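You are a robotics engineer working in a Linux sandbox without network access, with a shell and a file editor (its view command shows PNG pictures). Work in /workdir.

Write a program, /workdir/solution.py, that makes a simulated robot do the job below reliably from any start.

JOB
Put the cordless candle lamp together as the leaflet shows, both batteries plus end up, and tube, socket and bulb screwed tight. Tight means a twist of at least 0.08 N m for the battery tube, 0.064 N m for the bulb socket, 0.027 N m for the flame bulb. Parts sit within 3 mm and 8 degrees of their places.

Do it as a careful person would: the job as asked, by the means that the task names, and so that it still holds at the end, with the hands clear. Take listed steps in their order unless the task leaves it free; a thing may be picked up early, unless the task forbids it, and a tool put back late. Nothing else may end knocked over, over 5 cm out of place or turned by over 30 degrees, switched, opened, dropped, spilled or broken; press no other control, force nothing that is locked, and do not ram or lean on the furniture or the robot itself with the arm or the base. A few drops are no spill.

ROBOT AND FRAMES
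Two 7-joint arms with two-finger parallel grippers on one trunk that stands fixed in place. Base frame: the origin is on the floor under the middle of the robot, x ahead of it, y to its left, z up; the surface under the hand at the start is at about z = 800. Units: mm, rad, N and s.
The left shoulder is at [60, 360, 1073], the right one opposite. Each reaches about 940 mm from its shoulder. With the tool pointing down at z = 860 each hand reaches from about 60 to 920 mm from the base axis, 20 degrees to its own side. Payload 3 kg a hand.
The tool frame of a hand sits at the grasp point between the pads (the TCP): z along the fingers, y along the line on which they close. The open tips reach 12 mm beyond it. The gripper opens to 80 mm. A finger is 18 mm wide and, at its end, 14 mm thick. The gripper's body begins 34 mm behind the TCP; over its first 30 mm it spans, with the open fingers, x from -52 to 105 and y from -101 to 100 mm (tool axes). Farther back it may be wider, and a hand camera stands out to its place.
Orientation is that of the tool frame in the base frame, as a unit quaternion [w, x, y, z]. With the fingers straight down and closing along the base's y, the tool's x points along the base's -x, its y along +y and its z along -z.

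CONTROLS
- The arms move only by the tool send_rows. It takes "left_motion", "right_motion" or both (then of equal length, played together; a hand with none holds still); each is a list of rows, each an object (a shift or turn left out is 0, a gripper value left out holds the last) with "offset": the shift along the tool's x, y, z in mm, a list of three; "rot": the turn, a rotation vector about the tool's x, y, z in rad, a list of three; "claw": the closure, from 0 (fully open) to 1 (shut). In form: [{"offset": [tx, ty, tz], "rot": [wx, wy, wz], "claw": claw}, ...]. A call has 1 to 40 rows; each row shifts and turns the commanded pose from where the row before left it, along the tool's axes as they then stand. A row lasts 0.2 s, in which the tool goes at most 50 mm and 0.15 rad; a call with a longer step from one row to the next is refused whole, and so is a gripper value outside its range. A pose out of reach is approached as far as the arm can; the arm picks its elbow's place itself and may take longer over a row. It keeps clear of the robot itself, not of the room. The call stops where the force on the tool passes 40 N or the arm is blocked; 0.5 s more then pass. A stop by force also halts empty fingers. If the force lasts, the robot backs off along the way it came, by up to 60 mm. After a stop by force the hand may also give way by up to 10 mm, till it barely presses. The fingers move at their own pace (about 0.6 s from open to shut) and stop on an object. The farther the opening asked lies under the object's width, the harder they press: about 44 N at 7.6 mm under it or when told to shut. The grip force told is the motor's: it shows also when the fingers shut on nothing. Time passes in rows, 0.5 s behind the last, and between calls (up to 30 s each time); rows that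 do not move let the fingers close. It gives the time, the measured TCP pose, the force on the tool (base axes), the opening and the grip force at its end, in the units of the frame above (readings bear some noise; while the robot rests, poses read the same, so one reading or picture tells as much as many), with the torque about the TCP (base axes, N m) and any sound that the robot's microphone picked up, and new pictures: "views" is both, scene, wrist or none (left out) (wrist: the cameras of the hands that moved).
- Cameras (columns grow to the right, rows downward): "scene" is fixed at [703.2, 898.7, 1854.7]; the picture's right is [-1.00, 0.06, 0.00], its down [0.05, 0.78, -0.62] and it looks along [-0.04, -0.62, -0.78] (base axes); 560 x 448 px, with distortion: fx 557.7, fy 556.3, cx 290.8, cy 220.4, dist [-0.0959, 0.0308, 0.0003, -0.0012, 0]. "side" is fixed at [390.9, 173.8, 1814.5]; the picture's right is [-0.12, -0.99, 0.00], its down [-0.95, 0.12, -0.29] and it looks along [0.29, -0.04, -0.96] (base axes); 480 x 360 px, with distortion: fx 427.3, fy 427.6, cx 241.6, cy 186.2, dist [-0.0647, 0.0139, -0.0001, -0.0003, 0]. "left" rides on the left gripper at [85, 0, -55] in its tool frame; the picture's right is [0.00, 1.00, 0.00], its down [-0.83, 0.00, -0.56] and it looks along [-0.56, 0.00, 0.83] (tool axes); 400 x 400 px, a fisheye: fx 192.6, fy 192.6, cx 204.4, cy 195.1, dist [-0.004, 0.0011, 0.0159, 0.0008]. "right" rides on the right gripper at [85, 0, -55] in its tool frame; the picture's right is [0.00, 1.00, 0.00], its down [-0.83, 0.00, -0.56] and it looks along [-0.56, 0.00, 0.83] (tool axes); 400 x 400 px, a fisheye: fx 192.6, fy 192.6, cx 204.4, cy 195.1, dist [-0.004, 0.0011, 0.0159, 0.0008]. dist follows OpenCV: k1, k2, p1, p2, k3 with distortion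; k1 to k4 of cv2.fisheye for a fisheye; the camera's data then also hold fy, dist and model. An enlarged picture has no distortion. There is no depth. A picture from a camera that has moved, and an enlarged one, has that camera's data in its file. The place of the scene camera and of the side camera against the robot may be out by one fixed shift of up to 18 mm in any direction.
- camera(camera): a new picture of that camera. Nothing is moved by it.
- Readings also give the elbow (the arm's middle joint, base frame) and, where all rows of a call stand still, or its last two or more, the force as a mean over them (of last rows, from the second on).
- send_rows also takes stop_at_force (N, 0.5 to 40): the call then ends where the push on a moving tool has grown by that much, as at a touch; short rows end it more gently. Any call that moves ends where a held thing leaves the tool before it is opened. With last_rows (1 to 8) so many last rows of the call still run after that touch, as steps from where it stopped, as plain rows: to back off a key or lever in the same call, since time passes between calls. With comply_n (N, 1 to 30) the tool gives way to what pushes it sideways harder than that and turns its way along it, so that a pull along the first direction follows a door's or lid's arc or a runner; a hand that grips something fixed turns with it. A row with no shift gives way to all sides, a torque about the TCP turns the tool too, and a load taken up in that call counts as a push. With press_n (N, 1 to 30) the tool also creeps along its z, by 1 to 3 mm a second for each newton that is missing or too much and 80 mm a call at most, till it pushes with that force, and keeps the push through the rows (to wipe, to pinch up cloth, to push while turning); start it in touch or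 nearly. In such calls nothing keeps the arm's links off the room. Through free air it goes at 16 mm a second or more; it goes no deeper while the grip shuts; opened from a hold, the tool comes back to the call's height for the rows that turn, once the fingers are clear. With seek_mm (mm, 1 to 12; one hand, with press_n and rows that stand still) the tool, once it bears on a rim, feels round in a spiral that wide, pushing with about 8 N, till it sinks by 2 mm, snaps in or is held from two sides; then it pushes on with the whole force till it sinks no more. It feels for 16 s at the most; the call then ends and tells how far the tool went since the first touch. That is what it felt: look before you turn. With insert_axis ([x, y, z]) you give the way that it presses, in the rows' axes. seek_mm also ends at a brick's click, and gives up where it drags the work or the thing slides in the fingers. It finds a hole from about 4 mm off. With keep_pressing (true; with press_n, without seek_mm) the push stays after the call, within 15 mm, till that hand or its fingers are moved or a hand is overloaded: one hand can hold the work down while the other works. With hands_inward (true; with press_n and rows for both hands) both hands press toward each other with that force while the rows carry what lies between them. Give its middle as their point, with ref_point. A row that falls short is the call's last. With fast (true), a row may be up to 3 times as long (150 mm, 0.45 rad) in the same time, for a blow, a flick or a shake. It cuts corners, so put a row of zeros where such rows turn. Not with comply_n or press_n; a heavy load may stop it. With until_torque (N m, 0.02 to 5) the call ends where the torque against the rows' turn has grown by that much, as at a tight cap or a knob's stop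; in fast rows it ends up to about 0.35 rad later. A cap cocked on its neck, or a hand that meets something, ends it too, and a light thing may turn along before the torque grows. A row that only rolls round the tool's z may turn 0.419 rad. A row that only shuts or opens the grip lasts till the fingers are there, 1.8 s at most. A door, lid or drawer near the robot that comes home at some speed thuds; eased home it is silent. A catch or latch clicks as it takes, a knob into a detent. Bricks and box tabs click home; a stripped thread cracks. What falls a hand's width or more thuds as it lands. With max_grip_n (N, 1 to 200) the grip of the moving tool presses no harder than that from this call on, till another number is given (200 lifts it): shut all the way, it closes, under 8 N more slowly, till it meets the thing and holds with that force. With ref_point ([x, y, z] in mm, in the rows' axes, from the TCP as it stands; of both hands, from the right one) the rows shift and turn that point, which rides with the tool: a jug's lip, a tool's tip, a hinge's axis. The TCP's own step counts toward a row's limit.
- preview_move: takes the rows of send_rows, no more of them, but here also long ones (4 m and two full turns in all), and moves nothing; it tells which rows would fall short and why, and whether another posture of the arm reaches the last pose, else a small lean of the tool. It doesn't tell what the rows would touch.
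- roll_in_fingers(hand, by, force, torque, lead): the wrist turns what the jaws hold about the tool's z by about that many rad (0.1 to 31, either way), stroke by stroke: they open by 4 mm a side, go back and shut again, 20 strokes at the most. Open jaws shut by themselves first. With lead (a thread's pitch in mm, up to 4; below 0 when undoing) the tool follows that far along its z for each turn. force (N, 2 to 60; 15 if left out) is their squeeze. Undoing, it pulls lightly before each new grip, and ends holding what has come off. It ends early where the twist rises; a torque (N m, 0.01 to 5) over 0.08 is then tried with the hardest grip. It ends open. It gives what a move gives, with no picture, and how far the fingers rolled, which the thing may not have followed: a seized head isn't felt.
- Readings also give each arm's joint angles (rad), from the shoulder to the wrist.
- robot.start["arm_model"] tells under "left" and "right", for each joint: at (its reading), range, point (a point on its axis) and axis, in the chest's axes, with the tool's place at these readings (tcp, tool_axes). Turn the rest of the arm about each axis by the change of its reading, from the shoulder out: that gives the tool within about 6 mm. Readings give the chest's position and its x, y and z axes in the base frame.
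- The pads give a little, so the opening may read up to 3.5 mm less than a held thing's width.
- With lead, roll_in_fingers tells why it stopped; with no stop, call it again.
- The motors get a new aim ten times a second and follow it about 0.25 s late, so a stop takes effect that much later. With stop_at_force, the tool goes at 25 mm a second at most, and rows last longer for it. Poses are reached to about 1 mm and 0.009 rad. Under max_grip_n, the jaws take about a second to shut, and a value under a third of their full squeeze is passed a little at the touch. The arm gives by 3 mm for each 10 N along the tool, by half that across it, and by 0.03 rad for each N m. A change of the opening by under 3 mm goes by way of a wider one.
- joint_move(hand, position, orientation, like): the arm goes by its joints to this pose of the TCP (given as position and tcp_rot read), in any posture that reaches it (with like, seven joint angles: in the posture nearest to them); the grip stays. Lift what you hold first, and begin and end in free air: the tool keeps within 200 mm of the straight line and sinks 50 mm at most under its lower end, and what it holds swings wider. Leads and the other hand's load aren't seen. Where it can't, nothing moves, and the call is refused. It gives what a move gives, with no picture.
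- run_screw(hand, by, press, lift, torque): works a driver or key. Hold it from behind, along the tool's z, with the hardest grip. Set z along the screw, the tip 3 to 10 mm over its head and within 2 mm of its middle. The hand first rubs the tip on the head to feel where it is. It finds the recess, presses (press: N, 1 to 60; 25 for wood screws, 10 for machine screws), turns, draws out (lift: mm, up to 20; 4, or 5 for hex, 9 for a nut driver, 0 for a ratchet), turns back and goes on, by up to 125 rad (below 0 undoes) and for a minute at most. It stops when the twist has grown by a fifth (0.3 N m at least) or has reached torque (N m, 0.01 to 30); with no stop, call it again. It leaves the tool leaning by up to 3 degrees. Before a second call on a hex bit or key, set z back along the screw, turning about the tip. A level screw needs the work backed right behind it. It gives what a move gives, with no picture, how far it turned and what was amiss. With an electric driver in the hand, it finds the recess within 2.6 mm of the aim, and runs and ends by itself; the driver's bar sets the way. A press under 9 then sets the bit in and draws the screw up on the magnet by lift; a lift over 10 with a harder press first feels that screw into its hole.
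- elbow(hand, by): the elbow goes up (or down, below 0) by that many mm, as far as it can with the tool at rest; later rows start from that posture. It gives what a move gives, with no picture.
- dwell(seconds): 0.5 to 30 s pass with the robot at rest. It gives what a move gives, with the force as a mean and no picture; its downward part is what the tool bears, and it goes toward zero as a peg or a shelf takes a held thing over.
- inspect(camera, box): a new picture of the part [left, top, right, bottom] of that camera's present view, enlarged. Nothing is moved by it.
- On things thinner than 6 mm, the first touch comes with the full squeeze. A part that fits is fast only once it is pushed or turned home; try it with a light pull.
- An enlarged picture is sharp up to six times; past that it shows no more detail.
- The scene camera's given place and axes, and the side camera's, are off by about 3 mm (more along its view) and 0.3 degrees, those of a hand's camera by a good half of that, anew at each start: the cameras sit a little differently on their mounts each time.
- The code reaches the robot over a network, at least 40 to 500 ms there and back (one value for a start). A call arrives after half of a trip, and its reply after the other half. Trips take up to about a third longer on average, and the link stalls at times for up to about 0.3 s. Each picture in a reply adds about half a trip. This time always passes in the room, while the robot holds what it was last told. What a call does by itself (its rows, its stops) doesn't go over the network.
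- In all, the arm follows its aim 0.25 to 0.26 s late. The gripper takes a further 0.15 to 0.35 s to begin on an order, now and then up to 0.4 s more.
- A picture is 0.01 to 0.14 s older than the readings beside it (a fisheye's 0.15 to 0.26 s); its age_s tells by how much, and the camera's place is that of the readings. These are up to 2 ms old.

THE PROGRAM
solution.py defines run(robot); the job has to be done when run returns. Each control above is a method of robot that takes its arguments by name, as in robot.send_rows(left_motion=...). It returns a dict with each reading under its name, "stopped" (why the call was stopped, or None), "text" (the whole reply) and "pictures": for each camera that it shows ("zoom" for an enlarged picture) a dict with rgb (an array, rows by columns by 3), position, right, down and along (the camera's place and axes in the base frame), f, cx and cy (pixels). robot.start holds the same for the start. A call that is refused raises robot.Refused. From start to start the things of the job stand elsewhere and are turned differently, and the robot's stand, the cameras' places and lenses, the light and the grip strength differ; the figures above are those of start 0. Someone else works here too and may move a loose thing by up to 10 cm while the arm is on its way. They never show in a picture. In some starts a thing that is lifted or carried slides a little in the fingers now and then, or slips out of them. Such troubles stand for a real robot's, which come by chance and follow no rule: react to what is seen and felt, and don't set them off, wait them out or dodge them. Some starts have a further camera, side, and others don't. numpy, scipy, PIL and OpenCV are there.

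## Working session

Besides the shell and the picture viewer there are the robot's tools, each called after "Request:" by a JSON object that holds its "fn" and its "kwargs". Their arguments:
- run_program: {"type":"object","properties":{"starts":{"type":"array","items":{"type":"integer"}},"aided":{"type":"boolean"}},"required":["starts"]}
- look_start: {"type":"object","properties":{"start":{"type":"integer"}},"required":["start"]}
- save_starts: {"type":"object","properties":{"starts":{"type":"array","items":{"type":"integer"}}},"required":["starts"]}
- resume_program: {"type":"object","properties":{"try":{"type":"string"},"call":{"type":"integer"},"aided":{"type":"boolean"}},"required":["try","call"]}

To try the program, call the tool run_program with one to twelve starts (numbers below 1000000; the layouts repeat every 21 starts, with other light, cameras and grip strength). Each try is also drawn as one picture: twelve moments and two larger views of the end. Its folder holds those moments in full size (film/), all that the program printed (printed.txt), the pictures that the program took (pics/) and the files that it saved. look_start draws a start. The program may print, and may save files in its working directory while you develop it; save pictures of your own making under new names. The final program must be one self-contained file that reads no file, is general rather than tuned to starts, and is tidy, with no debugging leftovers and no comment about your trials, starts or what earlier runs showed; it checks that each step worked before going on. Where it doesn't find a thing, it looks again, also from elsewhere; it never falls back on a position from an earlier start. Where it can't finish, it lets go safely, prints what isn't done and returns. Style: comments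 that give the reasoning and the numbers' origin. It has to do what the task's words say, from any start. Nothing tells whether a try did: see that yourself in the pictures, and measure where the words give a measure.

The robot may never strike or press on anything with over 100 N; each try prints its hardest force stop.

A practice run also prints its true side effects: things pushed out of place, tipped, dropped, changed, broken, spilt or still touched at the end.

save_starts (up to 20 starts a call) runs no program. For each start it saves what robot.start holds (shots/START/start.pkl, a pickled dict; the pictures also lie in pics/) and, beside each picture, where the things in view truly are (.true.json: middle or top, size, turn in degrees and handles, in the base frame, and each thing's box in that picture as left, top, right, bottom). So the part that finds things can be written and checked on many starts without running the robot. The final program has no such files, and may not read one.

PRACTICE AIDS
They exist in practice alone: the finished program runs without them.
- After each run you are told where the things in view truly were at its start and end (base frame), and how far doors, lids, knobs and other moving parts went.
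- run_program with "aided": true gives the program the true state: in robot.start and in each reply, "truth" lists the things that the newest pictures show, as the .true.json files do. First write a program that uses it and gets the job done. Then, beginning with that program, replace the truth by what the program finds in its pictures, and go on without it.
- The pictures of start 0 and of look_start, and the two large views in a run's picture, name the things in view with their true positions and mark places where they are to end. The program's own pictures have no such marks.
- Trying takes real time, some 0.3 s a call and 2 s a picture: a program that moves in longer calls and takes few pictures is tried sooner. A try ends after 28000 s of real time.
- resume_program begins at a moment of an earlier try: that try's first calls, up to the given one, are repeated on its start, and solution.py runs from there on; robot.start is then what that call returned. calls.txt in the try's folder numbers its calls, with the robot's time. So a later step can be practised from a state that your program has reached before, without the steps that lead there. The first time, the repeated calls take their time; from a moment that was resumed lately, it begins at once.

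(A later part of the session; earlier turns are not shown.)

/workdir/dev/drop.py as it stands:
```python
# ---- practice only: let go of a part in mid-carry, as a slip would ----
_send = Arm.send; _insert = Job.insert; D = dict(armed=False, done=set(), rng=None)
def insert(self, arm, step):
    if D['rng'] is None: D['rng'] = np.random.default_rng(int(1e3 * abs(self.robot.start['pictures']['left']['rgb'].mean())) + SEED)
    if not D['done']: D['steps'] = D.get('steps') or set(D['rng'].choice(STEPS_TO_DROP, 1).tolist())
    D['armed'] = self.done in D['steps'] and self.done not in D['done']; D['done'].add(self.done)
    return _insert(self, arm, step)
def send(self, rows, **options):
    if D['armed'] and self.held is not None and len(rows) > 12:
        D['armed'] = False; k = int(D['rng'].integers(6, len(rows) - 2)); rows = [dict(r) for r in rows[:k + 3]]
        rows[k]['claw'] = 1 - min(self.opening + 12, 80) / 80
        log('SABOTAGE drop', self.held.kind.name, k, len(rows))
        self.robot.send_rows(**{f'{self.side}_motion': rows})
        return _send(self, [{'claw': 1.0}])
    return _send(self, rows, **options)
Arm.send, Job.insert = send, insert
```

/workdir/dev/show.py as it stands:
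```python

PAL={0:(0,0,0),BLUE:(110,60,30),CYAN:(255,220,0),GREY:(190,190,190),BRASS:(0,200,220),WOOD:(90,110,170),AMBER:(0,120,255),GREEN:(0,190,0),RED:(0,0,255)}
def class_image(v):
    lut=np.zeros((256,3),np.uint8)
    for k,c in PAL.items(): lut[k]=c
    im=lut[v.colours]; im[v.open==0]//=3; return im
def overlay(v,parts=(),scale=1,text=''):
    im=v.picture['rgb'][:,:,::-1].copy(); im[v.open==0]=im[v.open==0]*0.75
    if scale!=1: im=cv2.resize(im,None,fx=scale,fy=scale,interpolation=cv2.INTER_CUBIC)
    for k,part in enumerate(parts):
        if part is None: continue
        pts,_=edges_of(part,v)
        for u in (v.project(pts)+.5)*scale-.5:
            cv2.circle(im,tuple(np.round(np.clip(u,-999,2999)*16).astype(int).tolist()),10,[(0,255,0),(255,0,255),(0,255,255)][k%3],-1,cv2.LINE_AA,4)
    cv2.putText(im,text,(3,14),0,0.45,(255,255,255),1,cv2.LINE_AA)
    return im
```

```bash
cd /workdir; cat src/4_plan.py
```

```text
# ---------------------------------------------------------------------------------------------
# Choosing grips and places
# ---------------------------------------------------------------------------------------------
# Costs are counted in degrees of the tool's lean. A part gripped from straight above lies in the
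# pads' grooves, where its place is known best; a lean brings parts beyond that into reach, and
# lets a lying part be turned upright.

TILTS = np.radians([0, -10, 10, -20, 20, 25, -30, 30, -40, 40, -45, -50, 50, -60])
SKEWS = np.radians([0, 30, 55, 90])     # the shutting fingers turn a lying part, or take it by its ends
STEEP = (-1.27, 0.92)       # tilts from which the camera still sees well how a part stands
STEEPEST = (-1.4, 1.0)      # allows for a part that swings in the fingers
RING_TILTS = (-0.9, 0.55)   # beyond these, the wide ring hides the lamp or is seen edge on
PLAY = 20.0                 # the fingers open this much wider than the part
GAP = 15.0                  # kept over a part or the lamp while looking at it
SECOND_GRIP = 25.0          # cost of letting go of a part on the lamp and gripping it anew to screw it
DETOUR = 120.0              # cost of setting a part down elsewhere first
FOOT_MOVE = 30.0
HOPELESS = 900.0


@dataclass(frozen=True)
class Choice:
    """A pose for an arm. For a grip also the fingers' opening, the part, and how that is to be set
    down, if not on the lamp."""
    cost: float = np.inf
    arm: Arm = None
    pose: np.ndarray = None
    opening: float = None
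    part: Part = None
    target: Part = None

    def dearer(self, cost):
        return replace(self, cost=self.cost + cost)


def cheapest(choices):
    return min(choices, key=lambda choice: choice.cost, default=Choice())


def opening_for(part, skew=0.0):
    """Askew, the part also passes along the fingers' 18 mm."""
    return min((part.kind.width + 18 * np.sin(skew)) / np.cos(skew) + PLAY, FULL_OPEN)


def grip_poses(part, yaws, tilt, height=None):
    """The pads' middle goes to the part's grip height, or as near as the fingers' corners allow:
    they keep 1.2 mm over the table or the foot's dome."""
    poses = poses_for(part.at(height or part.kind.grip), PAD * UP, yaws, tilt)
    floor = TABLE + (17.5 if part.kind is FOOT else 0.0) + 1.2
    poses[..., 2] = np.maximum(poses[..., 2], floor + 12 * np.cos(tilt) + 9.5 * np.abs(np.sin(tilt)))
    return poses


def grips_on(part, reach, tilt, skew):
    """A standing part can be gripped at any yaw, a lying one at several places along it. Askew, the
    pads' edges must not pass its ends. Those of a short part may also be taken off the pads' middle."""
    if part.on_end:
        return grip_poses(part, reach.yaws(part.base), tilt)
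    kind, yaws = part.kind, reach.yaws_along(part, skew)
    if skew < SKEWS[-1]:
        margin = 6 + (9 + kind.width / 2) * np.tan(skew)
        heights = np.linspace(kind.grip, kind.grip - kind.leeway, 1 + 2 * int(np.ceil(kind.leeway / 45)))
        poses = [grip_poses(part, yaws, tilt, height) for height in heights if margin < height < kind.height - margin]
    else:
        poses = [grip_poses(part.shifted(aside * np.cross(UP, part.axis)), yaws, tilt, kind.height / 2)
                 for aside in (0, -6, 6) if kind.height + PLAY < FULL_OPEN]
    return np.reshape(poses, (-1, 6))


def in_fingers(part, pose):
    """The part in the tool frame once the fingers have shut. They bring it to their middle plane,
    and a slim part that is about along them into their grooves."""
    held = part.seen_from(pose[:3], rotation_of(pose))
    if held.axis[2] < -0.9995:
        return Part(part.kind, held.base * (part.kind.width > 30, 0, 1), -UP)
    if by_ends(held):
        axis = held.axis.round()
        return Part(part.kind, held.middle * (1, 0, 1) - part.kind.height / 2 * axis, axis)
    height, axis = (PAD * UP - held.base) @ held.axis, unit(held.axis * (1, 0, 1))
    return Part(part.kind, held.at(height) * (1, 0, 1) - height * axis, axis)


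def hover_over(part, poses):
    """The same poses with the finger tips a gap over the part's top."""
    return raised(poses, part.skin[:, 2].max() + GAP + 12 - poses[..., 2])


def placing_poses(target, held, yaws):
    return poses_for(target.base, held.base, yaws, tilt_of(held, target))


def mount_poses(lamp, held, height, yaws):
    return poses_for(lamp.at(height), held.base, yaws, tilt_of(held))


def lookout_poses(lamp, held, step, yaws):
    """Over the lamp but a little beyond it, so that the held part does not hide its top."""
    camera_side = np.sign(np.cross(held.axis, CAMERA_PLACE - held.base)[1])
    beyond = -camera_side * (held.kind.widest + 12) * heading(yaws)
    return shifted(mount_poses(lamp, held, step.meets + GAP, yaws), beyond)


def in_groove(held):
    return held.axis[2] < -0.9999


@dataclass
class Scene:
    """What is known to stand where, and what the arms can do about it."""
    arms: list
    room: Room
    lamp: Part
    loose: list

    @property
    def parts(self):
        return [self.lamp, *self.loose]

    def having(self, old, new):
        """The scene with a part moved. None for the old one adds a part, for the new one removes it."""
        if old is self.lamp or (new and new.kind is self.lamp.kind):
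            return replace(self, lamp=new or old)
        return replace(self, loose=[part for part in (*self.loose, new) if part and part is not old])

    def points(self, *but):
        return np.vstack([self.room.points, *(part.skin for part in self.parts if part not in but)])

    def passable(self, arm, poses):
        """Whether an arm can follow these poses 8 mm clear of everything, or as clear as their ends are."""
        points = self.points(self.lamp if arm.held and arm.held.kind is FOOT else None)
        room = arm.reach.clearance(poses, FULL_OPEN, points, self.room, arm.held)
        return arm.reach.allows(poses, spare=0).all() and room.min() > np.clip(room[[0, -1]].min() - 2, 0, 8)

    def costs(self, arm, poses, before, opening, but=None):
        """How tight each of these poses is, when it is to be reached from one before it. Places are known
        to about 2 mm, so with under 3 mm of room a detour comes cheaper."""
        costs = np.full(len(poses), np.inf)
        usable = arm.reach.allows(poses) & arm.reach.allows(before) if len(poses) else []
        if np.any(usable):
            points, both = self.points(but), (poses[usable], before[usable])
            room = np.min([arm.reach.clearance(one, opening, points, self.room) for one in both], 0)
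            spare = np.min([arm.reach.spare(one) for one in both], 0)
            tightness = 0.25 * np.maximum(20 - room, 0) ** 2 + 60 * np.maximum(4 - room, 0) + np.maximum(20 - spare, 0)
            costs[usable] = np.where(room > 0.5, tightness + np.abs(arm.reach.wind(both[0]) - np.mean(WIND)), np.inf)
        for pose in arm.shunned:
            costs += DETOUR * (np.abs(poses - pose) < (20, 20, 20, 0.15, 0.15, 0.6)).all(1)
        return costs

    def easiest(self, arm, poses, before, opening, but=None):
        costs = self.costs(arm, poses, before, opening, but)
        return cheapest(Choice(cost, arm, pose) for cost, pose in zip(costs, poses))

    def gripping(self, part, then, limit=np.inf):
        """The best grip on a part, counting then(arm, held), the choice that would follow it."""
        best = Choice()
        for skew, tilt, arm in itertools.product(SKEWS[:1 if part.on_end else None], TILTS, self.arms):
            # With a positive tilt the camera is under the hand and sees the table too flatly.
            effort = np.degrees(abs(tilt) * (1.5 if tilt > 0 else 1.0) + 2 * skew)
            if effort >= min(best.cost, limit):
                continue
            poses, opening = grips_on(part, arm.reach, tilt, skew), opening_for(part, skew)
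            costs = self.costs(arm, poses, hover_over(part, poses), opening, part) + effort
            for index in np.argsort(costs)[:1 if part.on_end else None]:
                if costs[index] < min(best.cost, limit):
                    after = then(arm, in_fingers(part, poses[index]))
                    grip = Choice(costs[index], arm, poses[index], opening, part, after.target)
                    best = cheapest([best, grip.dearer(after.cost)])
        return best

    def mounting(self, arm, held, step):
        """The pose with which a held part is let go of or screwed, lowest on the lamp."""
        lowest, tilt = self.lowest(held, step), tilt_of(held)
        least, most = RING_TILTS if held.kind is RING else STEEPEST
        if not least < tilt < most or lowest > step.enters or by_ends(held):
            return Choice()
        yaws = arm.reach.yaws(self.lamp.base)
        poses = mount_poses(self.lamp, held, lowest, yaws)
        choice = self.easiest(arm, poses, lookout_poses(self.lamp, held, step, yaws), opening_for(held), self.lamp)
        second_grip = step.tight > 0 and not (in_groove(held) and self.serves(arm))
        return choice.dearer(SECOND_GRIP * second_grip + 2 * DETOUR * (not STEEP[0] < tilt < STEEP[1]))

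    def lowest(self, held, step):
        """How far down a part can be taken before the hand comes within 2 mm of the lamp."""
        heights = np.arange(step.meets, step.seat - 1, -1.0)
        poses = raised(mount_poses(self.lamp, held, 0.0, 0.0), heights)
        blocked = hand_gaps(poses, held.kind.width, self.lamp.skin) < 2
        return heights[max(blocked.argmax() - 1, 0)] if blocked.any() else step.seat

    def serves(self, arm, margin=0.0):
        """Whether the hand can turn all the way round over the lamp, from the tube's grip up."""
        poses = poses_for(self.lamp.at(135.0), np.zeros(3), arm.reach.yaws(self.lamp.base, 0.4), 0.0)
        return (arm.reach.allows(raised(poses, 80.0), spare=5 + margin).all()
                and arm.reach.clearance(poses, 50, self.room.points, self.room).min() > 5 + margin)

    @property
    def workable(self):
        """With a margin, since the foot creeps by up to a centimetre while parts are screwed on."""
        return any(self.serves(arm, 12.0) for arm in self.arms)

    def vantage(self, arm, lamp, beside, yaw):
        """An upright pose over the lamp, about at this yaw, with the lamp so far toward the camera."""
        yaws = arm.reach.yaws(lamp.base)
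        poses = hover_over(lamp, poses_for(lamp.base, beside * heading(0.0), yaws, 0.0))
        free = arm.reach.allows(poses) & (arm.reach.clearance(poses, 50, self.points(), self.room) > 8)
        return poses[np.argmin(np.abs(yaws - yaw) + 100 * ~free)]

    def setting_down(self, arm, held, target, but=None):
        if not STEEPEST[0] < tilt_of(held, target) < STEEPEST[1]:
            return Choice()
        skew = SKEWS[-1] * by_ends(held)
        yaws = arm.reach.yaws(target.base) if target.upright else arm.reach.yaws_along(target, skew)
        poses = placing_poses(target, held, yaws)
        poses = poses[rotation_of(poses) @ held.axis @ target.axis > 0.9]
        return replace(self.easiest(arm, poses, hover_over(target, poses), opening_for(held, skew), but), target=target)

    def free_places(self, size, near, but=None):
        """Places on the bare table for a thing of this radius, 45 mm apart and the best first: up to
        80 mm from the other parts and from the front edge counts, and so does being near a point."""
        room = self.room
        places = grid(np.arange(room.front, room.back, 15), np.arange(room.right, room.left, 15), [TABLE])
        places = places[room.holds(places, size + 12)]
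        gaps = [np.linalg.norm((places[:, None] - part.skin)[..., :2], axis=-1).min(1)
                for part in self.parts if part is not but]
        gaps = np.min([*gaps, places[:, 0] - room.front], 0) - size
        order = np.argsort(np.linalg.norm(places - near, axis=1) / 8 - np.minimum(gaps, 80))
        places = places[order][gaps[order] > 12]
        while len(places):
            yield places[0]
            places = places[np.linalg.norm(places - places[0], axis=1) > 44]

    def targets(self, arm, part, toppled):
        """Ways to set a part down on its way to the lamp, where the hand gets at it from above. A toppled
        one may also be laid with its upper end toward the shoulder or sideways, as a hand leans at ease.
        So near the table a hand swings through 70 degrees only: a part on its head tips over the last 20.
        The ring is turned over by way of its rim, on which it stays only if it is let go of within 5."""
        kind = part.kind
        dip = np.radians((5 if part.on_end else -70) if kind is RING else 20 * (part.axis[2] < -0.2))
        places = self.free_places(max(kind.widest, toppled * kind.height / 2), (part.middle + self.lamp.base) / 2, part)
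        in_reach = (place for place in places if arm.reach.spare(np.pad(place + 120 * UP, (0, 3))) > 25)
        for place in itertools.islice(in_reach, 10):
            yield standing(kind, *place[:2])
            for way in (np.pi, 1.8, -1.8) if toppled else ():
                yield lying(kind, *place[:2], arm.reach.bearing(place) + way, dip)

    def moving(self, part, targets, rest, limit=np.inf):
        """The best grip with which to set a part down at one of an arm's targets, counting rest(target),
        the cost of what would follow. The first few targets that a grip allows are enough."""
        def then(arm, held):
            options = (self.setting_down(arm, held, target, part) for target in targets[arm])
            options = (option.dearer(rest(option.target)) for option in options if option.cost < limit)
            return cheapest(itertools.islice((option for option in options if option.cost < limit), 4))

        return self.gripping(part, then, limit)

    def bringing(self, part, step, detours=0, limit=np.inf):
        """The first grip of the best way to bring a part to the lamp. On each detour, the part itself
        or one of its neighbours is set down elsewhere."""
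        best = self.gripping(part, lambda arm, held: self.mounting(arm, held, step), limit)
        nearest = sorted(self.loose, key=lambda other: np.linalg.norm(other.middle - part.middle))
        for mover in nearest[:4] if detours else ():
            @cache
            def rest(target):
                target = target and at_rest(target)
                scene = self.having(mover, target)
                return scene.bringing(target if mover is part else part, step, detours - 1, left).cost

            left = min(limit, best.cost) - DETOUR
            if left > 0 and (mover is part or rest(None) < left):
                targets = {arm: list(self.targets(arm, mover, not mover.upright)) for arm in self.arms}
                best = cheapest([best, self.moving(mover, targets, rest, left).dearer(DETOUR)])
        return best

    def fetching(self, step, detours=0):
        """The same for a step, with as few detours as will do; of two batteries, that which is easier."""
        best = Choice()
        for count in range(detours + 1):
            for part in self.loose if best.cost > (2 * count - 1) * DETOUR else ():
                if part.kind is step.kind:
                    best = cheapest([best, self.bringing(part, step, count, min(best.cost, HOPELESS))])
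        return best

    def cost_of_job(self, limit):
        """The cost of all steps with the foot where it is, counted only up to a limit."""
        scene, total = self, max(self.room.front + 90 - self.lamp.base[0], 0) / 3
        for count, step in enumerate(STEPS[1:], 1):
            scene = replace(scene, lamp=replace(self.lamp, kind=built(count)))
            grip = scene.fetching(step)
            part = grip.part or next((part for part in scene.loose if part.kind is step.kind), None)
            if part is not None and grip.cost > DETOUR:
                alone = replace(scene, loose=[part])        # a detour can clear its neighbours away, but not the lamp
                grip = cheapest([grip, alone.gripping(part, lambda arm, held: Choice(DETOUR)), Choice(HOPELESS)])
            total += grip.cost if part else 0.0
            scene = scene.having(part, None)
            if total > limit:
                break
        return total

    def moving_foot(self):
        """The grip with which to take the foot to a better place to build on, if that pays."""
        least = self.cost_of_job(np.inf) if self.workable else np.inf
        places = self.free_places(FOOT.widest, np.mean([part.base for part in self.parts], 0), self.lamp)
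        scenes = (replace(self, lamp=Part(FOOT, place, UP)) for place in places)
        best = None
        for scene in itertools.islice((scene for scene in scenes if scene.workable), 14):
            move = self.moving(self.lamp, dict.fromkeys(self.arms, [scene.lamp]), lambda target: FOOT_MOVE, least)
            cost = move.cost + (scene.cost_of_job(least - move.cost) if move.cost < least else 0.0)
            if cost < least:
                least, best = cost, move
        return best
```

```bash
cd /workdir; cat src/5_job.py
```

```text
# ---------------------------------------------------------------------------------------------
# The job
# ---------------------------------------------------------------------------------------------

# From these places, 60 mm over the leaflet's top edge, the hand cameras see all that the arms
# reach; the two boxes are the halves of the wide picture that look past the fingers.
LOOKOUTS = {"right": ((730, -330), (710, -90)), "left": ((710, 110), (700, 350))}
LOOKOUT_HEIGHT = 1130.0
LOOKOUT_BOXES = ([55, 45, 235, 225], [175, 45, 355, 225])
PARKED_JOINTS = [-0.3, -0.5, 0.0, 2.4, 0.0, 1.2, -0.3]     # of either arm, parked with its elbow up
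GRIP = 30.0
TOUCH = 4.0             # eight times the noise of the force readings
SEATED = 2.5            # the task allows 3 mm; a part's height is seen to half a mm
ATTEMPTS = 12


class Job:
    def __init__(self, robot):
        self.robot = robot
        self.arms = [Arm(robot, side) for side in LOOKOUTS]
        self.scene = None
        self.done = 1           # steps of the leaflet; the first is the foot itself
        self.attempt = 0        # at the present step
        self.offers = 0         # how often the part that was last picked up has been brought to the lamp

    @property
    def holder(self):
        return next((arm for arm in self.arms if arm.held), None)

    def on_lamp(self, step):
        """Whether the step's part has been left on the lamp: it went there and is nowhere else."""
        needed = sum(later.kind is step.kind for later in STEPS[self.done:])
        return self.offers and not self.holder and sum(part.kind is step.kind for part in self.scene.loose) < needed

    # Getting about

    def above(self, arm, pose, extra=0.0):
        """The pose raised till the hand is 20 mm over the tallest part, wherever that may stand."""
        tallest = max(built(min(self.done + 1, len(STEPS))).height + 5, TUBE.height)
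        return raised(pose, max(TABLE + tallest + 20 + extra + lowest_point(pose, arm.held) - pose[2], 0))

    def park(self, arm):
        """Out of the other arm's way and short of the sideboard. There is room to bring the elbow
        back up, which wanders off from move to move till the shoulder meets its stop."""
        goal = np.array([450, -480 * arm.reach.sign, LOOKOUT_HEIGHT, 0, 0, 0])
        if np.linalg.norm((arm.pose - goal)[:3]) > 10:
            self.cross(arm, goal)
        if arm.drift > 0.3:
            arm.take_posture(PARKED_JOINTS)

    def travel(self, arm, goal, **options):
        for other in self.arms:
            if other is not arm or arm.drift > 0.7:
                self.park(other)
        return self.cross(arm, goal, **options)

    def cross(self, arm, goal, **options):
        """Up, across and down. Where the straight way across is barred, try it higher, and by way
        of an upright hand nearer the robot."""
        for extra, inward in itertools.product((0, 50, 100, 170), (None, 0, 120)):
            corners = [self.above(arm, pose, extra) for pose in (arm.aim, goal)]
            if inward is not None:
                corners.insert(1, shifted(np.mean(corners, 0) * (1, 1, 1, 0, 0, 1), -inward * heading(0.0)))
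            legs = [arm.reach.pulled_in(line(*ends)) for ends in itertools.pairwise([arm.aim, *corners, goal])]
            across = np.vstack([legs[0][-1], *legs[1:-1]])
            if self.scene is None or self.scene.passable(arm, across):
                poses = np.vstack(legs)
                if arm.can_follow(poses):
                    return arm.go(poses, **options)
        raise Trouble(f"the {arm.side} arm has no free way to {goal[:3].round()}")

    # Looking

    def survey(self):
        """Find the furniture and all parts that are still to be used. One that is overlooked could be
        run into, so look up to twice more, from other places; so do later attempts."""
        first = 3 * max(self.attempt - 1, 0)
        for count in range(first, first + 3):
            self.look_round((50 * heading(2.4 * count) - 30 * heading(0.0)) * (count > 0))
            if len(self.scene.loose) + bool(self.offers) >= len(STEPS) - self.done:
                return

    def look_round(self, shift):
        views = []
        for arm in self.arms:
            for x, y in LOOKOUTS[arm.side]:
                goal = shifted(np.array([x, y, LOOKOUT_HEIGHT, 0, -0.06, 0]), shift)
                reply = self.travel(arm, arm.reach.pulled_in(goal, 10), opening=FULL_OPEN, views="wrist")
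                if arm.balance is None:
                    arm.calibrate(reply["pictures"][arm.side])
                views += [arm.zoom(box) for box in LOOKOUT_BOXES]
        room = Room(views) if self.scene is None else self.scene.room
        for view in views:
            room.hide_leaflet(view)
        # The part in hand before may be on the lamp by now.
        counts = range(self.done, self.done + 1 + bool(self.offers))
        score, lamp = best_backed(spot([standing(built(count), 0, 0)], views, room, []) for count in counts)
        if score < SPOTTED:
            raise Trouble("the foot is not to be seen")
        found = [lamp]
        # Large parts first: their brass and grey would otherwise pass for small ones.
        for kind in sorted((step.kind for step in STEPS[self.done:]), key=lambda kind: -kind.height * kind.widest):
            found += filter(None, [find(kind, views, room, found)])
        self.scene = Scene(self.arms, room, replace(lamp, kind=built(self.done)), found[1:])

    def refresh(self, arm, picture):
        """Check the parts near the hand, and look for any that someone has moved. Tells if one was."""
        before, gone, view = self.scene, [], arm.view(picture)
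        before.room.hide_leaflet(view)
        view.hide([arm.holding()] if arm.held else [])
        for part in sorted(before.parts, key=lambda part: np.linalg.norm(part.base - view.eye)):
            score, shown = likeness(part, view)
            if shown > 0.5 and score < SPOTTED and np.linalg.norm((part.base - arm.pose[:3])[:2]) < 200:
                gone.append(part)
            else:
                view.hide([part])
        for part in gone:
            score, found = spot([part], [view], before.room, [other for other in before.parts if other not in gone])
            if score > SPOTTED and np.linalg.norm(found.base - part.base) > 5:
                self.scene = self.scene.having(part, found)
        return self.scene is not before

    def pinpoint(self, arm, part, view=None, above=-np.inf):
        """A part's exact place on the table, from its edges above some z in an enlarged picture. Unless the
        socket plainly stands (its edges then reach 0.5, else 0.35), all of its ways to rest are tried."""
        view = view or arm.look_at(part.skin)
        others = [other for other in self.scene.parts if apart(other, part)]

        def fitted(guess):
            swing = None if guess.on_end else (UP, guess.kind.height / 2, 0.3)
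            return fit(view, guess, np.eye(3)[:2], 8, swing, others, above)

        ring = part.kind is RING        # ragged with leaves, and of the same outline either way up
        found, strength = fitted(standing(RING, *part.base[:2]) if ring and part.on_end else part)
        if part.kind is SOCKET and not (part.upright and strength > 0.45):
            found, strength = max(map(fitted, socket_rests(*part.middle[:2])), key=lambda pair: pair[1])
        if strength < (0.2 if ring else 0.3) or likeness(found, view)[0] < 0.1:
            raise Trouble(f"the {part.kind.name} is not where it was")
        return by_berries(found, [view]) if ring else found

    def measure_held(self, arm, view):
        """See how the part lies in the fingers now, and tell whether it could be made out. It may have
        slid along itself; that it has swung as well has to show clearly to be believed."""
        tool = view.tool_position, view.tool_rotation
        part, height = arm.held.carried(*tool), (PAD * UP - arm.held.base) @ arm.held.axis
        slid = fit(view, part, [part.axis], 8)
        swung = fit(view, part, [part.axis], 8, (tool[1][:, 1], height, 0.25))
        part, strength = swung if swung[1] > slid[1] + 0.05 else slid
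        if strength > 0.22:
            arm.held = part.seen_from(*tool)
        return strength > 0.22

    def examine(self, step, arm, beside=0.0):
        """Look at the lamp from above, with an arm that can work there; each attempt does so from
        another side. Returns that arm, the picture, and the whole lamp as it should now be."""
        arm = next((other for other in (arm, *self.arms) if other and self.scene.serves(other)), arm or self.arms[0])
        lamp = replace(self.scene.lamp, kind=built(self.done + 1))
        pose = self.scene.vantage(arm, lamp, beside, arm.aim[5] + 0.9 * arm.reach.sign * (self.attempt % 4))
        if np.linalg.norm((pose - arm.aim)[:2]) < 5 and np.linalg.norm(arm.aim[3:5]) < 0.05:
            arm.move(raised(arm.aim, pose[2] - arm.aim[2]))
            arm.move(pose)
        else:
            self.travel(arm, pose, opening=opening_for(step))
        view = arm.look_at(lamp.skin)
        lamp = self.pinpoint(arm, lamp, view)
        self.scene.lamp = replace(lamp, kind=built(self.done))
        return arm, view, lamp

    def height_on_lamp(self, step, view):
        """The step's part as it sits on the lamp. It cannot be lower than its seat."""
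        part = standing(step.kind, *self.scene.lamp.base[:2], step.seat + 6)
        part, strength = fit(view, part, [UP], 7, others=[self.scene.lamp])
        if strength < 0.3:
            raise Trouble(f"the {step.kind.name} is not to be seen on the lamp")
        return part

    # Handling

    def take(self, arm, part, pose):
        """Go down to a part whose place is known exactly, and grip it."""
        ready = raised(hover_over(part, pose), 4 - GAP)
        arm.move(ready)
        if arm.feel(pose, 5 if part.on_end else 2, TOUCH) and arm.pose[2] > pose[2] + 2.5:
            arm.move(ready)
            raise Trouble(f"the fingers met something on the way down to the {part.kind.name}")
        self.close_on(arm, part)

    def close_on(self, arm, part):
        before = arm.opening
        arm.shut(GRIP)
        held, opening = in_fingers(part, arm.pose), arm.opening
        if not -4 < opening - (part.kind.height if by_ends(held) else part.kind.width) < 2:
            arm.open(before)
            raise Trouble(f"the fingers shut to {opening:.0f} mm on the {part.kind.name}")
        arm.held = held

    def pick_up(self, choice):
        """Pick a part up as chosen, unless the view from over it shows things otherwise than they seemed."""
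        arm, part = choice.arm, choice.part
        hover = hover_over(part, choice.pose)
        arm.shunned.append(choice.pose)         # till it has worked
        reply = self.travel(arm, arm.reach.pulled_in(self.above(arm, hover)), opening=choice.opening, views="wrist")
        if not self.refresh(arm, reply["pictures"][arm.side]):
            arm.move(hover)
            found = self.pinpoint(arm, part)
            if found.axis @ part.axis > 0.85:
                local = part.seen_from(choice.pose[:3], rotation_of(choice.pose)).base
                yaw = choice.pose[5] + np.cross(part.axis, found.axis)[2]
                tilt = choice.pose[3:5] @ -heading(yaw + np.pi / 2)[:2]
                self.take(arm, found, poses_for(found.base, local, yaw, tilt))
                found, self.offers = None, 0
            self.scene = self.scene.having(part, found)
        arm.shunned.pop()

    def set_down(self, arm, target):
        """Put the held part on the table, and see how it is there."""
        choice = self.scene.setting_down(arm, arm.held, target, self.scene.lamp if target.kind is FOOT else None)
        if choice.cost == np.inf:
            return self.put_aside(arm)
        self.travel(arm, raised(choice.pose, 30.0))
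        seen = target.upright and self.measure_held(arm, arm.look_at(arm.holding().skin))
        pose = placing_poses(target, arm.held, choice.pose[5])
        arm.move(raised(pose, 5.0 if seen else 15.0))
        if not arm.feel(raised(pose, -8.0), 1.0, TOUCH):
            raise Trouble(f"the {target.kind.name} did not meet the table")
        arm.open(arm.opening + PLAY)
        arm.move(hover_over(target, arm.aim))
        self.scene = self.scene.having(None, self.pinpoint(arm, at_rest(target)))

    def put_aside(self, arm):
        part = self.scene.lamp if arm.held.kind is FOOT else arm.holding()
        best = cheapest(self.scene.setting_down(arm, arm.held, target, part).dearer(DETOUR * (not target.upright))
                        for target in self.scene.targets(arm, part, part.kind is not FOOT and not in_groove(arm.held)))
        if best.cost == np.inf:
            raise Trouble(f"there is no place to set the {part.kind.name} down")
        self.set_down(arm, best.target)

    def place_foot(self):
        """Move the foot, if that lets the arms get at the lamp and the parts better."""
        while not self.holder and (choice := self.scene.moving_foot()):
            self.pick_up(choice)
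        if self.holder:
            self.set_down(self.holder, choice.target)

    def fetch(self, step):
        """Pick up the step's part in a way in which it can go onto the lamp."""
        for _ in range(6):
            if not any(part.kind is step.kind for part in self.scene.loose):
                raise Trouble(f"no {step.kind.name} is to be seen")
            choice = self.scene.fetching(step, detours=2)
            if choice.cost == np.inf:
                break
            self.pick_up(choice)
            if self.holder and choice.target is None:
                return
            if self.holder:
                self.set_down(self.holder, choice.target)
        raise Trouble(f"there is no way to bring the {step.kind.name} to the lamp")

    def aim_at_lamp(self, arm, step):
        """Bring the held part over the lamp and see both in one picture. Returns the hand's yaw."""
        for _ in range(4):
            choice = self.scene.mounting(arm, arm.held, step)
            if choice.cost == np.inf:
                raise Trouble(f"the {step.kind.name} cannot be set on the lamp as it is held")
            lamp, tilt, yaw = self.scene.lamp, tilt_of(arm.held), choice.pose[5]
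            self.travel(arm, lookout_poses(lamp, arm.held, step, yaw))
            # The lamp's top tells its place best, unless the camera is about level with it.
            top = TABLE + (lamp.kind.height - 45) * (tilt < 0.55)
            view = arm.look_at(np.vstack([arm.holding().skin, lamp.skin[lamp.skin[:, 2] > top]]))
            if not self.measure_held(arm, view):
                raise Trouble(f"the {step.kind.name} is not to be made out in the fingers")
            if abs(tilt_of(arm.held) - tilt) < 0.07 and self.scene.lowest(arm.held, step) <= step.enters:
                view.hide([arm.holding()])
                try:
                    self.scene.lamp = self.pinpoint(arm, lamp, view, top)
                    return yaw
                except Trouble:
                    if not self.refresh(arm, self.robot.camera(camera=arm.side)["pictures"][arm.side]):
                        raise
        raise Trouble(f"the {step.kind.name} keeps moving in the fingers")

    def insert(self, arm, step):
        """Lower the held part onto the lamp till it bears, or as far as the hand can go."""
        self.offers += 1
        yaw = self.aim_at_lamp(arm, step)
        lamp, held = self.scene.lamp, arm.held

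        def at(height):
            return mount_poses(lamp, held, height, yaw)

        def height():
            return arm.holding().base[2] - TABLE

        arm.move(at(step.meets + 8))
        arm.move(at(step.meets + 3))
        lowest = self.scene.lowest(held, step)
        if arm.feel(at(step.enters - 2), 1.5, TOUCH) and height() > step.enters:
            arm.seek(-held.axis)
            if height() > step.enters and not arm.caught():
                arm.move(raised(arm.pose, GAP))
                raise Trouble(f"the {step.kind.name} does not go on")
        elif not step.tight or height() < step.enters - 1.5:
            arm.feel(raised(arm.aim, lowest - (lowest == step.seat) * 3 - height()), 4, TOUCH)
        self.scene.lamp = standing(lamp.kind, *arm.holding().base[:2])
        if not (step.tight and in_groove(held) and self.scene.serves(arm)):
            part = arm.holding()
            arm.open(opening_for(part))
            arm.move(arm.reach.pulled_in(hover_over(part, arm.aim)))

    def take_on_lamp(self, step, arm):
        """Grip the step's part from straight above where it sits on the lamp."""
        arm, view, _ = self.examine(step, arm)
        part = self.height_on_lamp(step, view)
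        pose = grip_poses(part, arm.reach.yaws(part.base).max(), 0.0)
        if hand_gaps(pose[None], part.kind.width, self.scene.lamp.skin) < 1:
            raise Trouble(f"the fingers do not reach the {step.kind.name} on the lamp")
        arm.move(hover_over(part, pose), opening=opening_for(part))
        self.take(arm, part, pose)
        return arm

    def screw(self, arm, step):
        """Screw the part that is held on the lamp tight, stroke by stroke, and let go of it."""
        scene, kind = self.scene, step.kind
        yaws = arm.reach.yaws(scene.lamp.base)
        # The press holds the foot on the table against the twist: 0.02 N m for each N. The twist
        # exceeds what is asked by three times the noise of its readings.
        press, twist = 120 * step.tight + 3, step.tight + 0.07
        for stroke in range(8):     # the threads have three turns, which take five strokes
            if stroke:
                arm.roll(yaws.max())
                arm.move(grip_poses(part, yaws.max(), 0.0))
                self.close_on(arm, part)
            try:
                # A quick stroke also feels the foot's inertia, so a slow one has the last word.
                tight = (arm.roll(yaws.min(), press=press, torque=twist)
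                         and arm.roll(max(arm.aim[5] - 0.8, yaws.min() - 0.2), 0.08, press, twist))
                if np.linalg.norm((arm.pose[:3] - scene.lamp.base)[:2]) > 2:
                    scene.lamp = standing(scene.lamp.kind, *arm.pose[:2])
                part = standing(kind, *scene.lamp.base[:2], max(arm.holding().base[2] - TABLE, step.seat))
            finally:
                arm.open(opening_for(step))
            if tight:
                return
        raise Trouble(f"the {kind.name} does not get tight")

    def confirm(self, step, arm):
        """See that the step's part sits at its height. A battery shows from straight over the tube."""
        arm, view, lamp = self.examine(step, arm, CAMERA_PLACE[0] * (step.kind is BATTERY))
        if step.kind is BATTERY:
            view = arm.look_at(lamp.circle(lamp.kind.height, 10), 3)
            seated = cap_strength(view, standing(BATTERY, *lamp.base[:2], step.seat + 1)) > 0.4
        else:
            seated = (likeness(lamp, view)[0] > 0.5
                      and self.height_on_lamp(step, view).base[2] < TABLE + step.seat + SEATED)
        if not seated:
            raise Trouble(f"the {step.kind.name} does not sit as it should")
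        self.scene.lamp = lamp

    def add(self, step):
        """One step of the leaflet, from wherever an earlier attempt at it has left things."""
        if self.done == 1 and not self.holder and not self.offers and not any(map(self.scene.serves, self.arms)):
            self.place_foot()
        if self.on_lamp(step) and not step.tight and self.attempt % 3 == 0:
            self.take_on_lamp(step, None)       # two looks have found it amiss: set it on anew
        elif not self.holder and not self.on_lamp(step):
            self.fetch(step)
        arm = self.holder
        if arm:
            self.insert(arm, step)
        if step.tight:
            arm = self.holder or self.take_on_lamp(step, arm)
            self.screw(arm, step)
        self.confirm(step, arm)
        self.done, self.offers = self.done + 1, 0

    def persist(self, action, *arguments):
        """Try an action till it works. After a mishap a part in hand is offered to the lamp once
        more; otherwise it is put aside, and everything is looked at anew."""
        for self.attempt in range(ATTEMPTS):
            try:
                if self.holder and self.offers != 1:
                    self.put_aside(self.holder)
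                if not self.holder and (self.attempt or self.scene is None):
                    self.survey()
                return action(*arguments)
            except (Trouble, self.robot.Refused) as trouble:
                print(f"Step {self.done + 1}, attempt {self.attempt + 1}: {trouble}.")
        raise Trouble("too many attempts")

    def withdraw(self):
        """Let go of what is still held, on the table, and take the hands away."""
        for arm in sorted(self.arms, key=lambda arm: -arm.pose[0]):
            for attempt in range(4):
                with suppress(Trouble, self.robot.Refused):
                    if arm.held and attempt < 2:
                        self.put_aside(arm)
                    elif arm.held:      # no free place is in reach: lower it till it bears
                        arm.feel(raised(arm.aim, TABLE - arm.aim[2]), 4, TOUCH)
                        arm.open(arm.opening + PLAY)
                    self.park(arm)
                    break


def run(robot):
    job = Job(robot)
    with suppress(Trouble):
        job.persist(job.place_foot)
        for step in STEPS[1:]:
            job.persist(job.add, step)
    job.withdraw()
    missing = ", ".join(step.kind.name for step in STEPS[job.done:])
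    print(f"Not done: {missing}." if missing else "The lamp is together.")
```

```bash
cd /workdir; ls runs | tail -45; du -sh runs; for d in runs/04[345]_*; do echo -n "$d $(ls $d | wc -l); "; done; echo; cat dev/debug.py; cat mkdrop.sh; cat tmp/lib.py
```

```text
037_start155
037_start156
037_start157
037_start158
039_start158
040_start153
040_start154
040_start155
040_start158
041_start151
041_start153
041_start154
041_start155
041_start157
041_start158
042_start153
042_start154
042_start155
042_start157
042_start158
043_start152
043_start155
043_start156
044_start159
044_start160
044_start161
044_start162
044_start163
044_start164
044_start165
044_start166
044_start167
044_start168
045_start200
045_start201
045_start202
045_start203
045_start204
045_start205
045_start206
045_start207
045_start208
045_start209
045_start210
045_start211
17G	runs
runs/043_start152 158; runs/043_start155 149; runs/043_start156 186; runs/044_start159 6; runs/044_start160 6; runs/044_start161 6; runs/044_start162 6; runs/044_start163 6; runs/044_start164 6; runs/044_start165 6; runs/044_start166 6; runs/044_start167 6; runs/044_start168 6; runs/045_start200 137; runs/045_start201 195; runs/045_start202 142; runs/045_start203 144; runs/045_start204 242; runs/045_start205 187; runs/045_start206 144; runs/045_start207 144; runs/045_start208 144; runs/045_start209 145; runs/045_start210 150; runs/045_start211 161; 

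# ---- development only ----
import pickle, time, traceback, os
np.set_printoptions(precision=1, suppress=True, linewidth=220)
LOG = open('log.txt', 'w'); S = dict(calls=0, clock=0, truth=None, n=0, views=0)
def log(*a): print(f"{S['calls']:3d} {S['clock']:5.0f}", *a, file=LOG, flush=True)
TRUE_NAME = {'foot': 'weighted lamp foot', 'lamp': 'weighted lamp foot'}
def swivel(r,k):
    w,x,y,z=r[k+'_tcp_rot']; t=Rotation.from_quat([x,y,z,w]).as_matrix()[:,2]; sh=np.array([60,360 if k=='left' else -360,1073.]); e=np.array(r[k+'_elbow'])
    fl=np.array(r[k+'_position'])-207*t; wr=fl-88*square_to(fl-e,t); a=unit(wr-sh); up=square_to(UP,a); return np.arctan2((e-sh)@np.cross(up,a),(e-sh)@up)
class Spy:
    def __init__(s, robot): s.r = robot; s.start = robot.start; s.Refused = robot.Refused
    def __getattr__(s, name):
        def call(**kw):
            S['calls'] += 1
            try: r = getattr(s.r, name)(**kw)
            except s.r.Refused as e: log('REFUSED', name, e); raise
            S['clock'] = r.get('clock', S['clock'])
            if r.get('truth'): S['truth'] = r['truth']
            if name == 'send_rows':
                k = 'left' if 'left_motion' in kw else 'right'
                extra = [l[:170] for l in r['text'].split('\n') if not l.startswith(('left_', 'right_', 'chest', 'clock', 'truth')) and 'joints allow' not in l and 'so far' not in l and l.strip()]
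                log(f"  . {k[0]} n={len(kw[k+'_motion'])}", {a: b for a, b in kw.items() if 'motion' not in a and a != 'insert_axis'} or '', np.array(r[k+'_position']), 'F', np.array(r[k+'_force']), f"Tz {r[k+'_ft_torque'][2]:.2f} w {r[k+'_grip_width']} j {' '.join(f'{a:.2f}' for a in r[k+'_joint angles'])} sw {swivel(r,k):.2f}", extra or '')
            elif name == 'joint_move':
                k = kw['hand']; log('  . JOINT', k, np.array(r[k+'_position']), f"j {' '.join(f'{a:.2f}' for a in r[k+'_joint angles'])}", [l[:170] for l in r['text'].split('\n') if not l.startswith(('left_', 'right_', 'chest', 'clock', 'truth')) and l.strip()])
            elif name == 'preview_move' and 'every row is' not in r['text']: log('  . preview', r['text'][:200])
            return r
        return call
def error(part):
    T = [t for t in S['truth'] or [] if t['name'] == TRUE_NAME.get(part.kind.name, part.kind.name)]
    if not T: return ''
    mid = part.at(20.0) if part.kind.name == 'lamp' else part.middle
    t = min(T, key=lambda t: np.linalg.norm(mid - t['centre']))
    return f"err {mid - t['centre']} tilt {np.degrees(np.arccos(min(part.axis[2], 1))):.0f}/{t['tilt']}"
def keep(view):
    if not hasattr(view, 'id'):
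        S['views'] += 1; view.id = S['views']
        state = {k: v for k, v in view.__dict__.items() if k not in ('rgb', 'slopes', 'colours')}
        pickle.dump(dict(view=state, truth=S['truth'], balance=S.get('balance', {}).get(id(view))), open(f'v{view.id:03d}.pkl', 'wb'))
    return view.id
_view = Arm.view
def view(self, picture):
    v = _view(self, picture); v.balance = self.balance; keep(v); return v
Arm.view = view
def spy_fit(f):
    def g(view, part, *a, **k):
        found, strength = f(view, part, *a, **k); S['n'] += 1
        local = found.seen_from(view.tool_position, view.tool_rotation)
        like = likeness(found, view)
        log(f"#{S['n']} v{keep(view)} fit{len(a[0])}{'s' if len(a) > 2 and a[2] else ''} {part.kind.name} moved {found.base - part.base} s={strength:.2f} like={like[0]:.2f}/{like[1]:.2f}", error(found), f"local {local.base} {np.degrees(tilt_of(local)):.1f}")
        cv2.imwrite(f"f{S['n']:03d}.jpg", overlay(view, [found], 1, f"{S['n']} {f.__name__} {strength:.2f}"), [1, 93])
        pickle.dump(dict(f=f.__name__, view=view.id, open=np.packbits(view.open), part=flat(part), found=flat(found), args=[[flat(p) if isinstance(p, Part) else p for p in x] if isinstance(x, list) else x for x in a]), open(f"f{S['n']:03d}.pkl", 'wb'))
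        return found, strength
    return g
def flat(p): return (p.kind.name if p.kind.name != 'lamp' else [built(n) is p.kind for n in range(1, 9)].index(True) + 1, p.base, p.axis) if p else None
def unflat(t): return t and Part(built(t[0]) if isinstance(t[0], int) else {s.kind.name: s.kind for s in STEPS}[t[0]], t[1], t[2])
fit = spy_fit(fit)
_nub = cap_strength
def cap_strength(view, battery):
    s = _nub(view, battery); S['n'] += 1; log(f"#{S['n']} v{keep(view)} cap {battery.base} {s:.2f} other level {_nub(view, battery.shifted(UP * (50 if battery.base[2] < 870 else -50))):.2f}"); return s
_spot = spot
def spot(models, views, *a, **k):
    score, part = _spot(models, views, *a, **k)
    log(f'spot {models[0].kind.name} in v{views[0].id}+{len(views)-1} {score:.2f}', *((part.base, part.axis.round(2).tolist(), error(part)) if part else ())); return score, part
def trace(name):
    f = getattr(Job, name)
    def g(self, *a, **k):
        log('>', name, *[x.side if isinstance(x, Arm) else x.kind.name if isinstance(x, (Step, Part)) else np.round(x, 2).tolist() if isinstance(x, np.ndarray) else f'{x.arm.side} {x.part.kind.name} cost {x.cost:.0f} {np.round(x.pose, 2).tolist()} -> {flat(x.target)}' if isinstance(x, Choice) else '' for x in a])
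        if name in ('add', 'fetch'):
            sc = self.scene
            pickle.dump(dict(done=self.done, room=sc.room.__dict__, lamp=flat(sc.lamp), loose=[flat(p) for p in sc.loose], arms=[{k: flat(v) if k == 'held' else v for k, v in x.__dict__.items() if k not in ('robot', 'reach')} | dict(shoulder=x.reach.shoulder) for x in self.arms]), open(f"state_{S['calls']}.pkl", 'wb'))
        try: return f(self, *a, **k)
        except Trouble as e: log('! trouble in', name, e); raise
    setattr(Job, name, g)
for name in ('survey', 'pick_up', 'take_on_lamp', 'put_aside', 'set_down', 'place_foot', 'fetch', 'insert', 'screw', 'confirm', 'add', 'withdraw'): trace(name)
_run = run
def run(robot):
    t0 = time.time()
    try: _run(Spy(robot))
    except Exception: log(traceback.format_exc()); print('CRASH', traceback.format_exc().splitlines()[-1])
    log('END'); print(f"robot time {S['clock']:.0f} s, calls {S['calls']}, real {time.time() - t0:.0f} s")
#!/bin/sh
cd /workdir
{ cat src/[0-9]*.py dev/show.py dev/debug.py; echo "STEPS_TO_DROP = $1; SEED = ${2:-0}"; cat dev/drop.py; } > solution.py
python -m py_compile solution.py; rm -rf __pycache__
import glob,pickle,time,sys,os
exec(''.join(open(f).read() for f in sorted(glob.glob('/workdir/src/[0-9]*.py'))+['/workdir/dev/show.py']))
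np.set_printoptions(precision=1,suppress=True,linewidth=200)
sys.path.insert(0,'/workdir/tmp'); from tile import tile
def rundir(p): return sorted(glob.glob('/workdir/runs/'+p))[-1]
def unflat(t): return t and Part(built(t[0]) if isinstance(t[0], int) else {s.kind.name: s.kind for s in STEPS}[t[0]], t[1], t[2])
def load_view(d,n):
    D=pickle.load(open(f'{d}/v{n:03d}.pkl','rb')); v=View.__new__(View); v.__dict__.update(D['view'])
    v.rgb=v.picture['rgb'].astype(np.float32); v.slopes={}; v.colours=v.classify(v.balance); v.truth=D['truth']; return v
def load_fit(d,n):
    F=pickle.load(open(f'{d}/f{n:03d}.pkl','rb')); v=load_view(d,F['view'])
    v.open=np.unpackbits(F['open']).reshape(v.open.shape)
    return v,unflat(F['part']),unflat(F['found']),[[unflat(p) if isinstance(p,tuple) else p for p in x] if isinstance(x,list) else x for x in F['args']]
TRUE_NAME = {'foot': 'weighted lamp foot', 'lamp': 'weighted lamp foot'}
def true_of(v,part):
    T=[t for t in v.truth or [] if t['name']==TRUE_NAME.get(part.kind.name,part.kind.name)]
    mid=part.at(20.0) if part.kind.name=='lamp' else part.middle
    return min(T,key=lambda t:np.linalg.norm(mid-t['centre']),default=None),mid
def crop(v,im,pts,scale,size=400,margin=8):
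    u=(v.project(pts)+.5)*scale; c=(u.min(0)+u.max(0))/2; h=np.ptp(u,axis=0).max()/2+margin*scale
    M=np.array([[size/2/h,0,-(c[0]-h)*size/2/h],[0,size/2/h,-(c[1]-h)*size/2/h]])
    return cv2.warpAffine(im,M,(size,size),flags=cv2.INTER_CUBIC)
class FR: start=pickle.load(open('/workdir/shots/3/start.pkl','rb'))
def load_state(d,call):
    S=pickle.load(open(f'{d}/state_{call}.pkl','rb')); job=Job(FR); job.done=S['done']
    room=Room.__new__(Room); room.__dict__.update(S['room'])
    for arm,a in zip(job.arms,S['arms']):
        a=dict(a); arm.reach.shoulder=a.pop('shoulder'); a['held']=unflat(a['held']); arm.__dict__.update(a); arm.can_follow=lambda p:True
    job.scene=Scene(job.arms,room,unflat(S['lamp']),[unflat(p) for p in S['loose']]); return job
```

```bash
cd /workdir; cat tmp/lg.sh; cat tmp/sum.py; cat tmp/s1.py; cat tmp/d4.py; cat tmp/sub.py; cat dev/show.py; ls dev
```

```text
#!/bin/sh
# lg.sh run from to [width] [kind]: the log between two calls without the surveys' chatter; of many fits in a call only the best
awk -v a=$2 -v b=$3 '$1>=a && $1<=b' /workdir/runs/$1/log.txt | grep -vE "preview|JOINT|\[ *[0-9. -]* 11[23][0-9.]* *\] F|> (add|fetch)|trouble in (add|fetch)" | awk -v k="$5" '!/ spot /||(k!="" && index($0,k))' | awk '/fit2s? bulb socket/{match($0,/ s=[0-9.]+/); s=substr($0,RSTART+3,4)+0; if(!h||s>bs){bs=s;b=$0}; h=1; next} {if(h)print b; h=0; print} END{if(h)print b}' | sed -E "s/ j (-?[0-9.]+ ){7}sw/ sw/; s/'//g; s/  +/ /g; s/Tz -?[0-9.]+ //; s/ sw -?[0-9.]+//; s/stopped in row ([0-9]+) \([a-z]+ hand\): the force on the tool changed by as much as was asked/touch \1/" | cut -c1-${4:-170}
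import sys,glob,re
for d in sorted(glob.glob('/workdir/runs/'+sys.argv[1])):
    L=open(d+'/log.txt').read().splitlines(); out=[]
    for i,l in enumerate(L):
        if 'trouble in' in l and (i+1==len(L) or 'trouble in' not in L[i+1]): out.append(l[:3].strip()+':'+l.split('trouble in ')[1][:70])
        if 'seek_mm' in l: out.append(l[:3].strip()+':seek'+(re.findall(r'touch: (\[.*?\])',l) or [''])[0])
        if 'left the tool' in l: out.append(l[:3].strip()+':SLIP'+re.findall(r'(\[.*?\]) F',l)[0]+re.findall(r'row \d+',l)[0]+'/'+re.findall(r'n=(\d+)',l)[0])
        if 'heard' in l: out.append(l[:3].strip()+':'+re.findall(r'heard[^\'"]*',l)[0][:30])
        if 'preview' in l or 'REFUSED' in l: out.append(l[:3].strip()+':'+l[12:130])
        m=re.search(r'fit1s? (.*?) moved \[(.*?)\]',l)
        if m and abs(float(m[2].split()[2]))>2.5 and 'fit2 lamp' not in L[i-1] and 'fit1' not in L[i-1]: out.append(l[:3].strip()+f':slid {m[1]} {m[2].split()[2]}')
        if re.search(r' spot .*\+0 ',l): out.append(l[:3].strip()+':'+l[10:70])
    print(d.split('/')[-1],L[-1][:9],' | '.join(out)[:int(sys.argv[2]) if len(sys.argv)>2 else 700])
exec(open('/workdir/tmp/lib.py').read())
d=rundir(sys.argv[1]); ims=[]
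for n in sys.argv[3:]:
    v,p,f,a=load_fit(d,abs(int(n)))
    im=overlay(v,[f] if int(n)>0 else [],3); im=np.clip(255*(im/255.)**0.7,0,255).astype(np.uint8)
    ims.append(crop(v,im,f.skin,3))
tile(ims,'/workdir/tmp/a.png',int(sys.argv[2]))
exec(open('/workdir/tmp/lib.py').read())
d=rundir(sys.argv[1]); ims=[]
for n in sys.argv[3:]:
    v=load_view(d,int(n)); im=v.picture['rgb'][:,:,::-1].copy(); ims.append(cv2.resize(im,(400,400)))
tile(ims,'/workdir/tmp/a.png',int(sys.argv[2]))
def sub(p,*pairs):
    s=open('/workdir/'+p).read()
    for a,b in pairs:
        assert s.count(a)==1,(p,a,s.count(a))
        s=s.replace(a,b)
    open('/workdir/'+p,'w').write(s)

PAL={0:(0,0,0),BLUE:(110,60,30),CYAN:(255,220,0),GREY:(190,190,190),BRASS:(0,200,220),WOOD:(90,110,170),AMBER:(0,120,255),GREEN:(0,190,0),RED:(0,0,255)}
def class_image(v):
    lut=np.zeros((256,3),np.uint8)
    for k,c in PAL.items(): lut[k]=c
    im=lut[v.colours]; im[v.open==0]//=3; return im
def overlay(v,parts=(),scale=1,text=''):
    im=v.picture['rgb'][:,:,::-1].copy(); im[v.open==0]=im[v.open==0]*0.75
    if scale!=1: im=cv2.resize(im,None,fx=scale,fy=scale,interpolation=cv2.INTER_CUBIC)
    for k,part in enumerate(parts):
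        if part is None: continue
        pts,_=edges_of(part,v)
        for u in (v.project(pts)+.5)*scale-.5:
            cv2.circle(im,tuple(np.round(np.clip(u,-999,2999)*16).astype(int).tolist()),10,[(0,255,0),(255,0,255),(0,255,255)][k%3],-1,cv2.LINE_AA,4)
    cv2.putText(im,text,(3,14),0,0.45,(255,255,255),1,cv2.LINE_AA)
    return im
cal.py
catch.py
debug.py
drop.py
flip.py
resume.py
sab.py
show.py
x1.py
xlib.py
```

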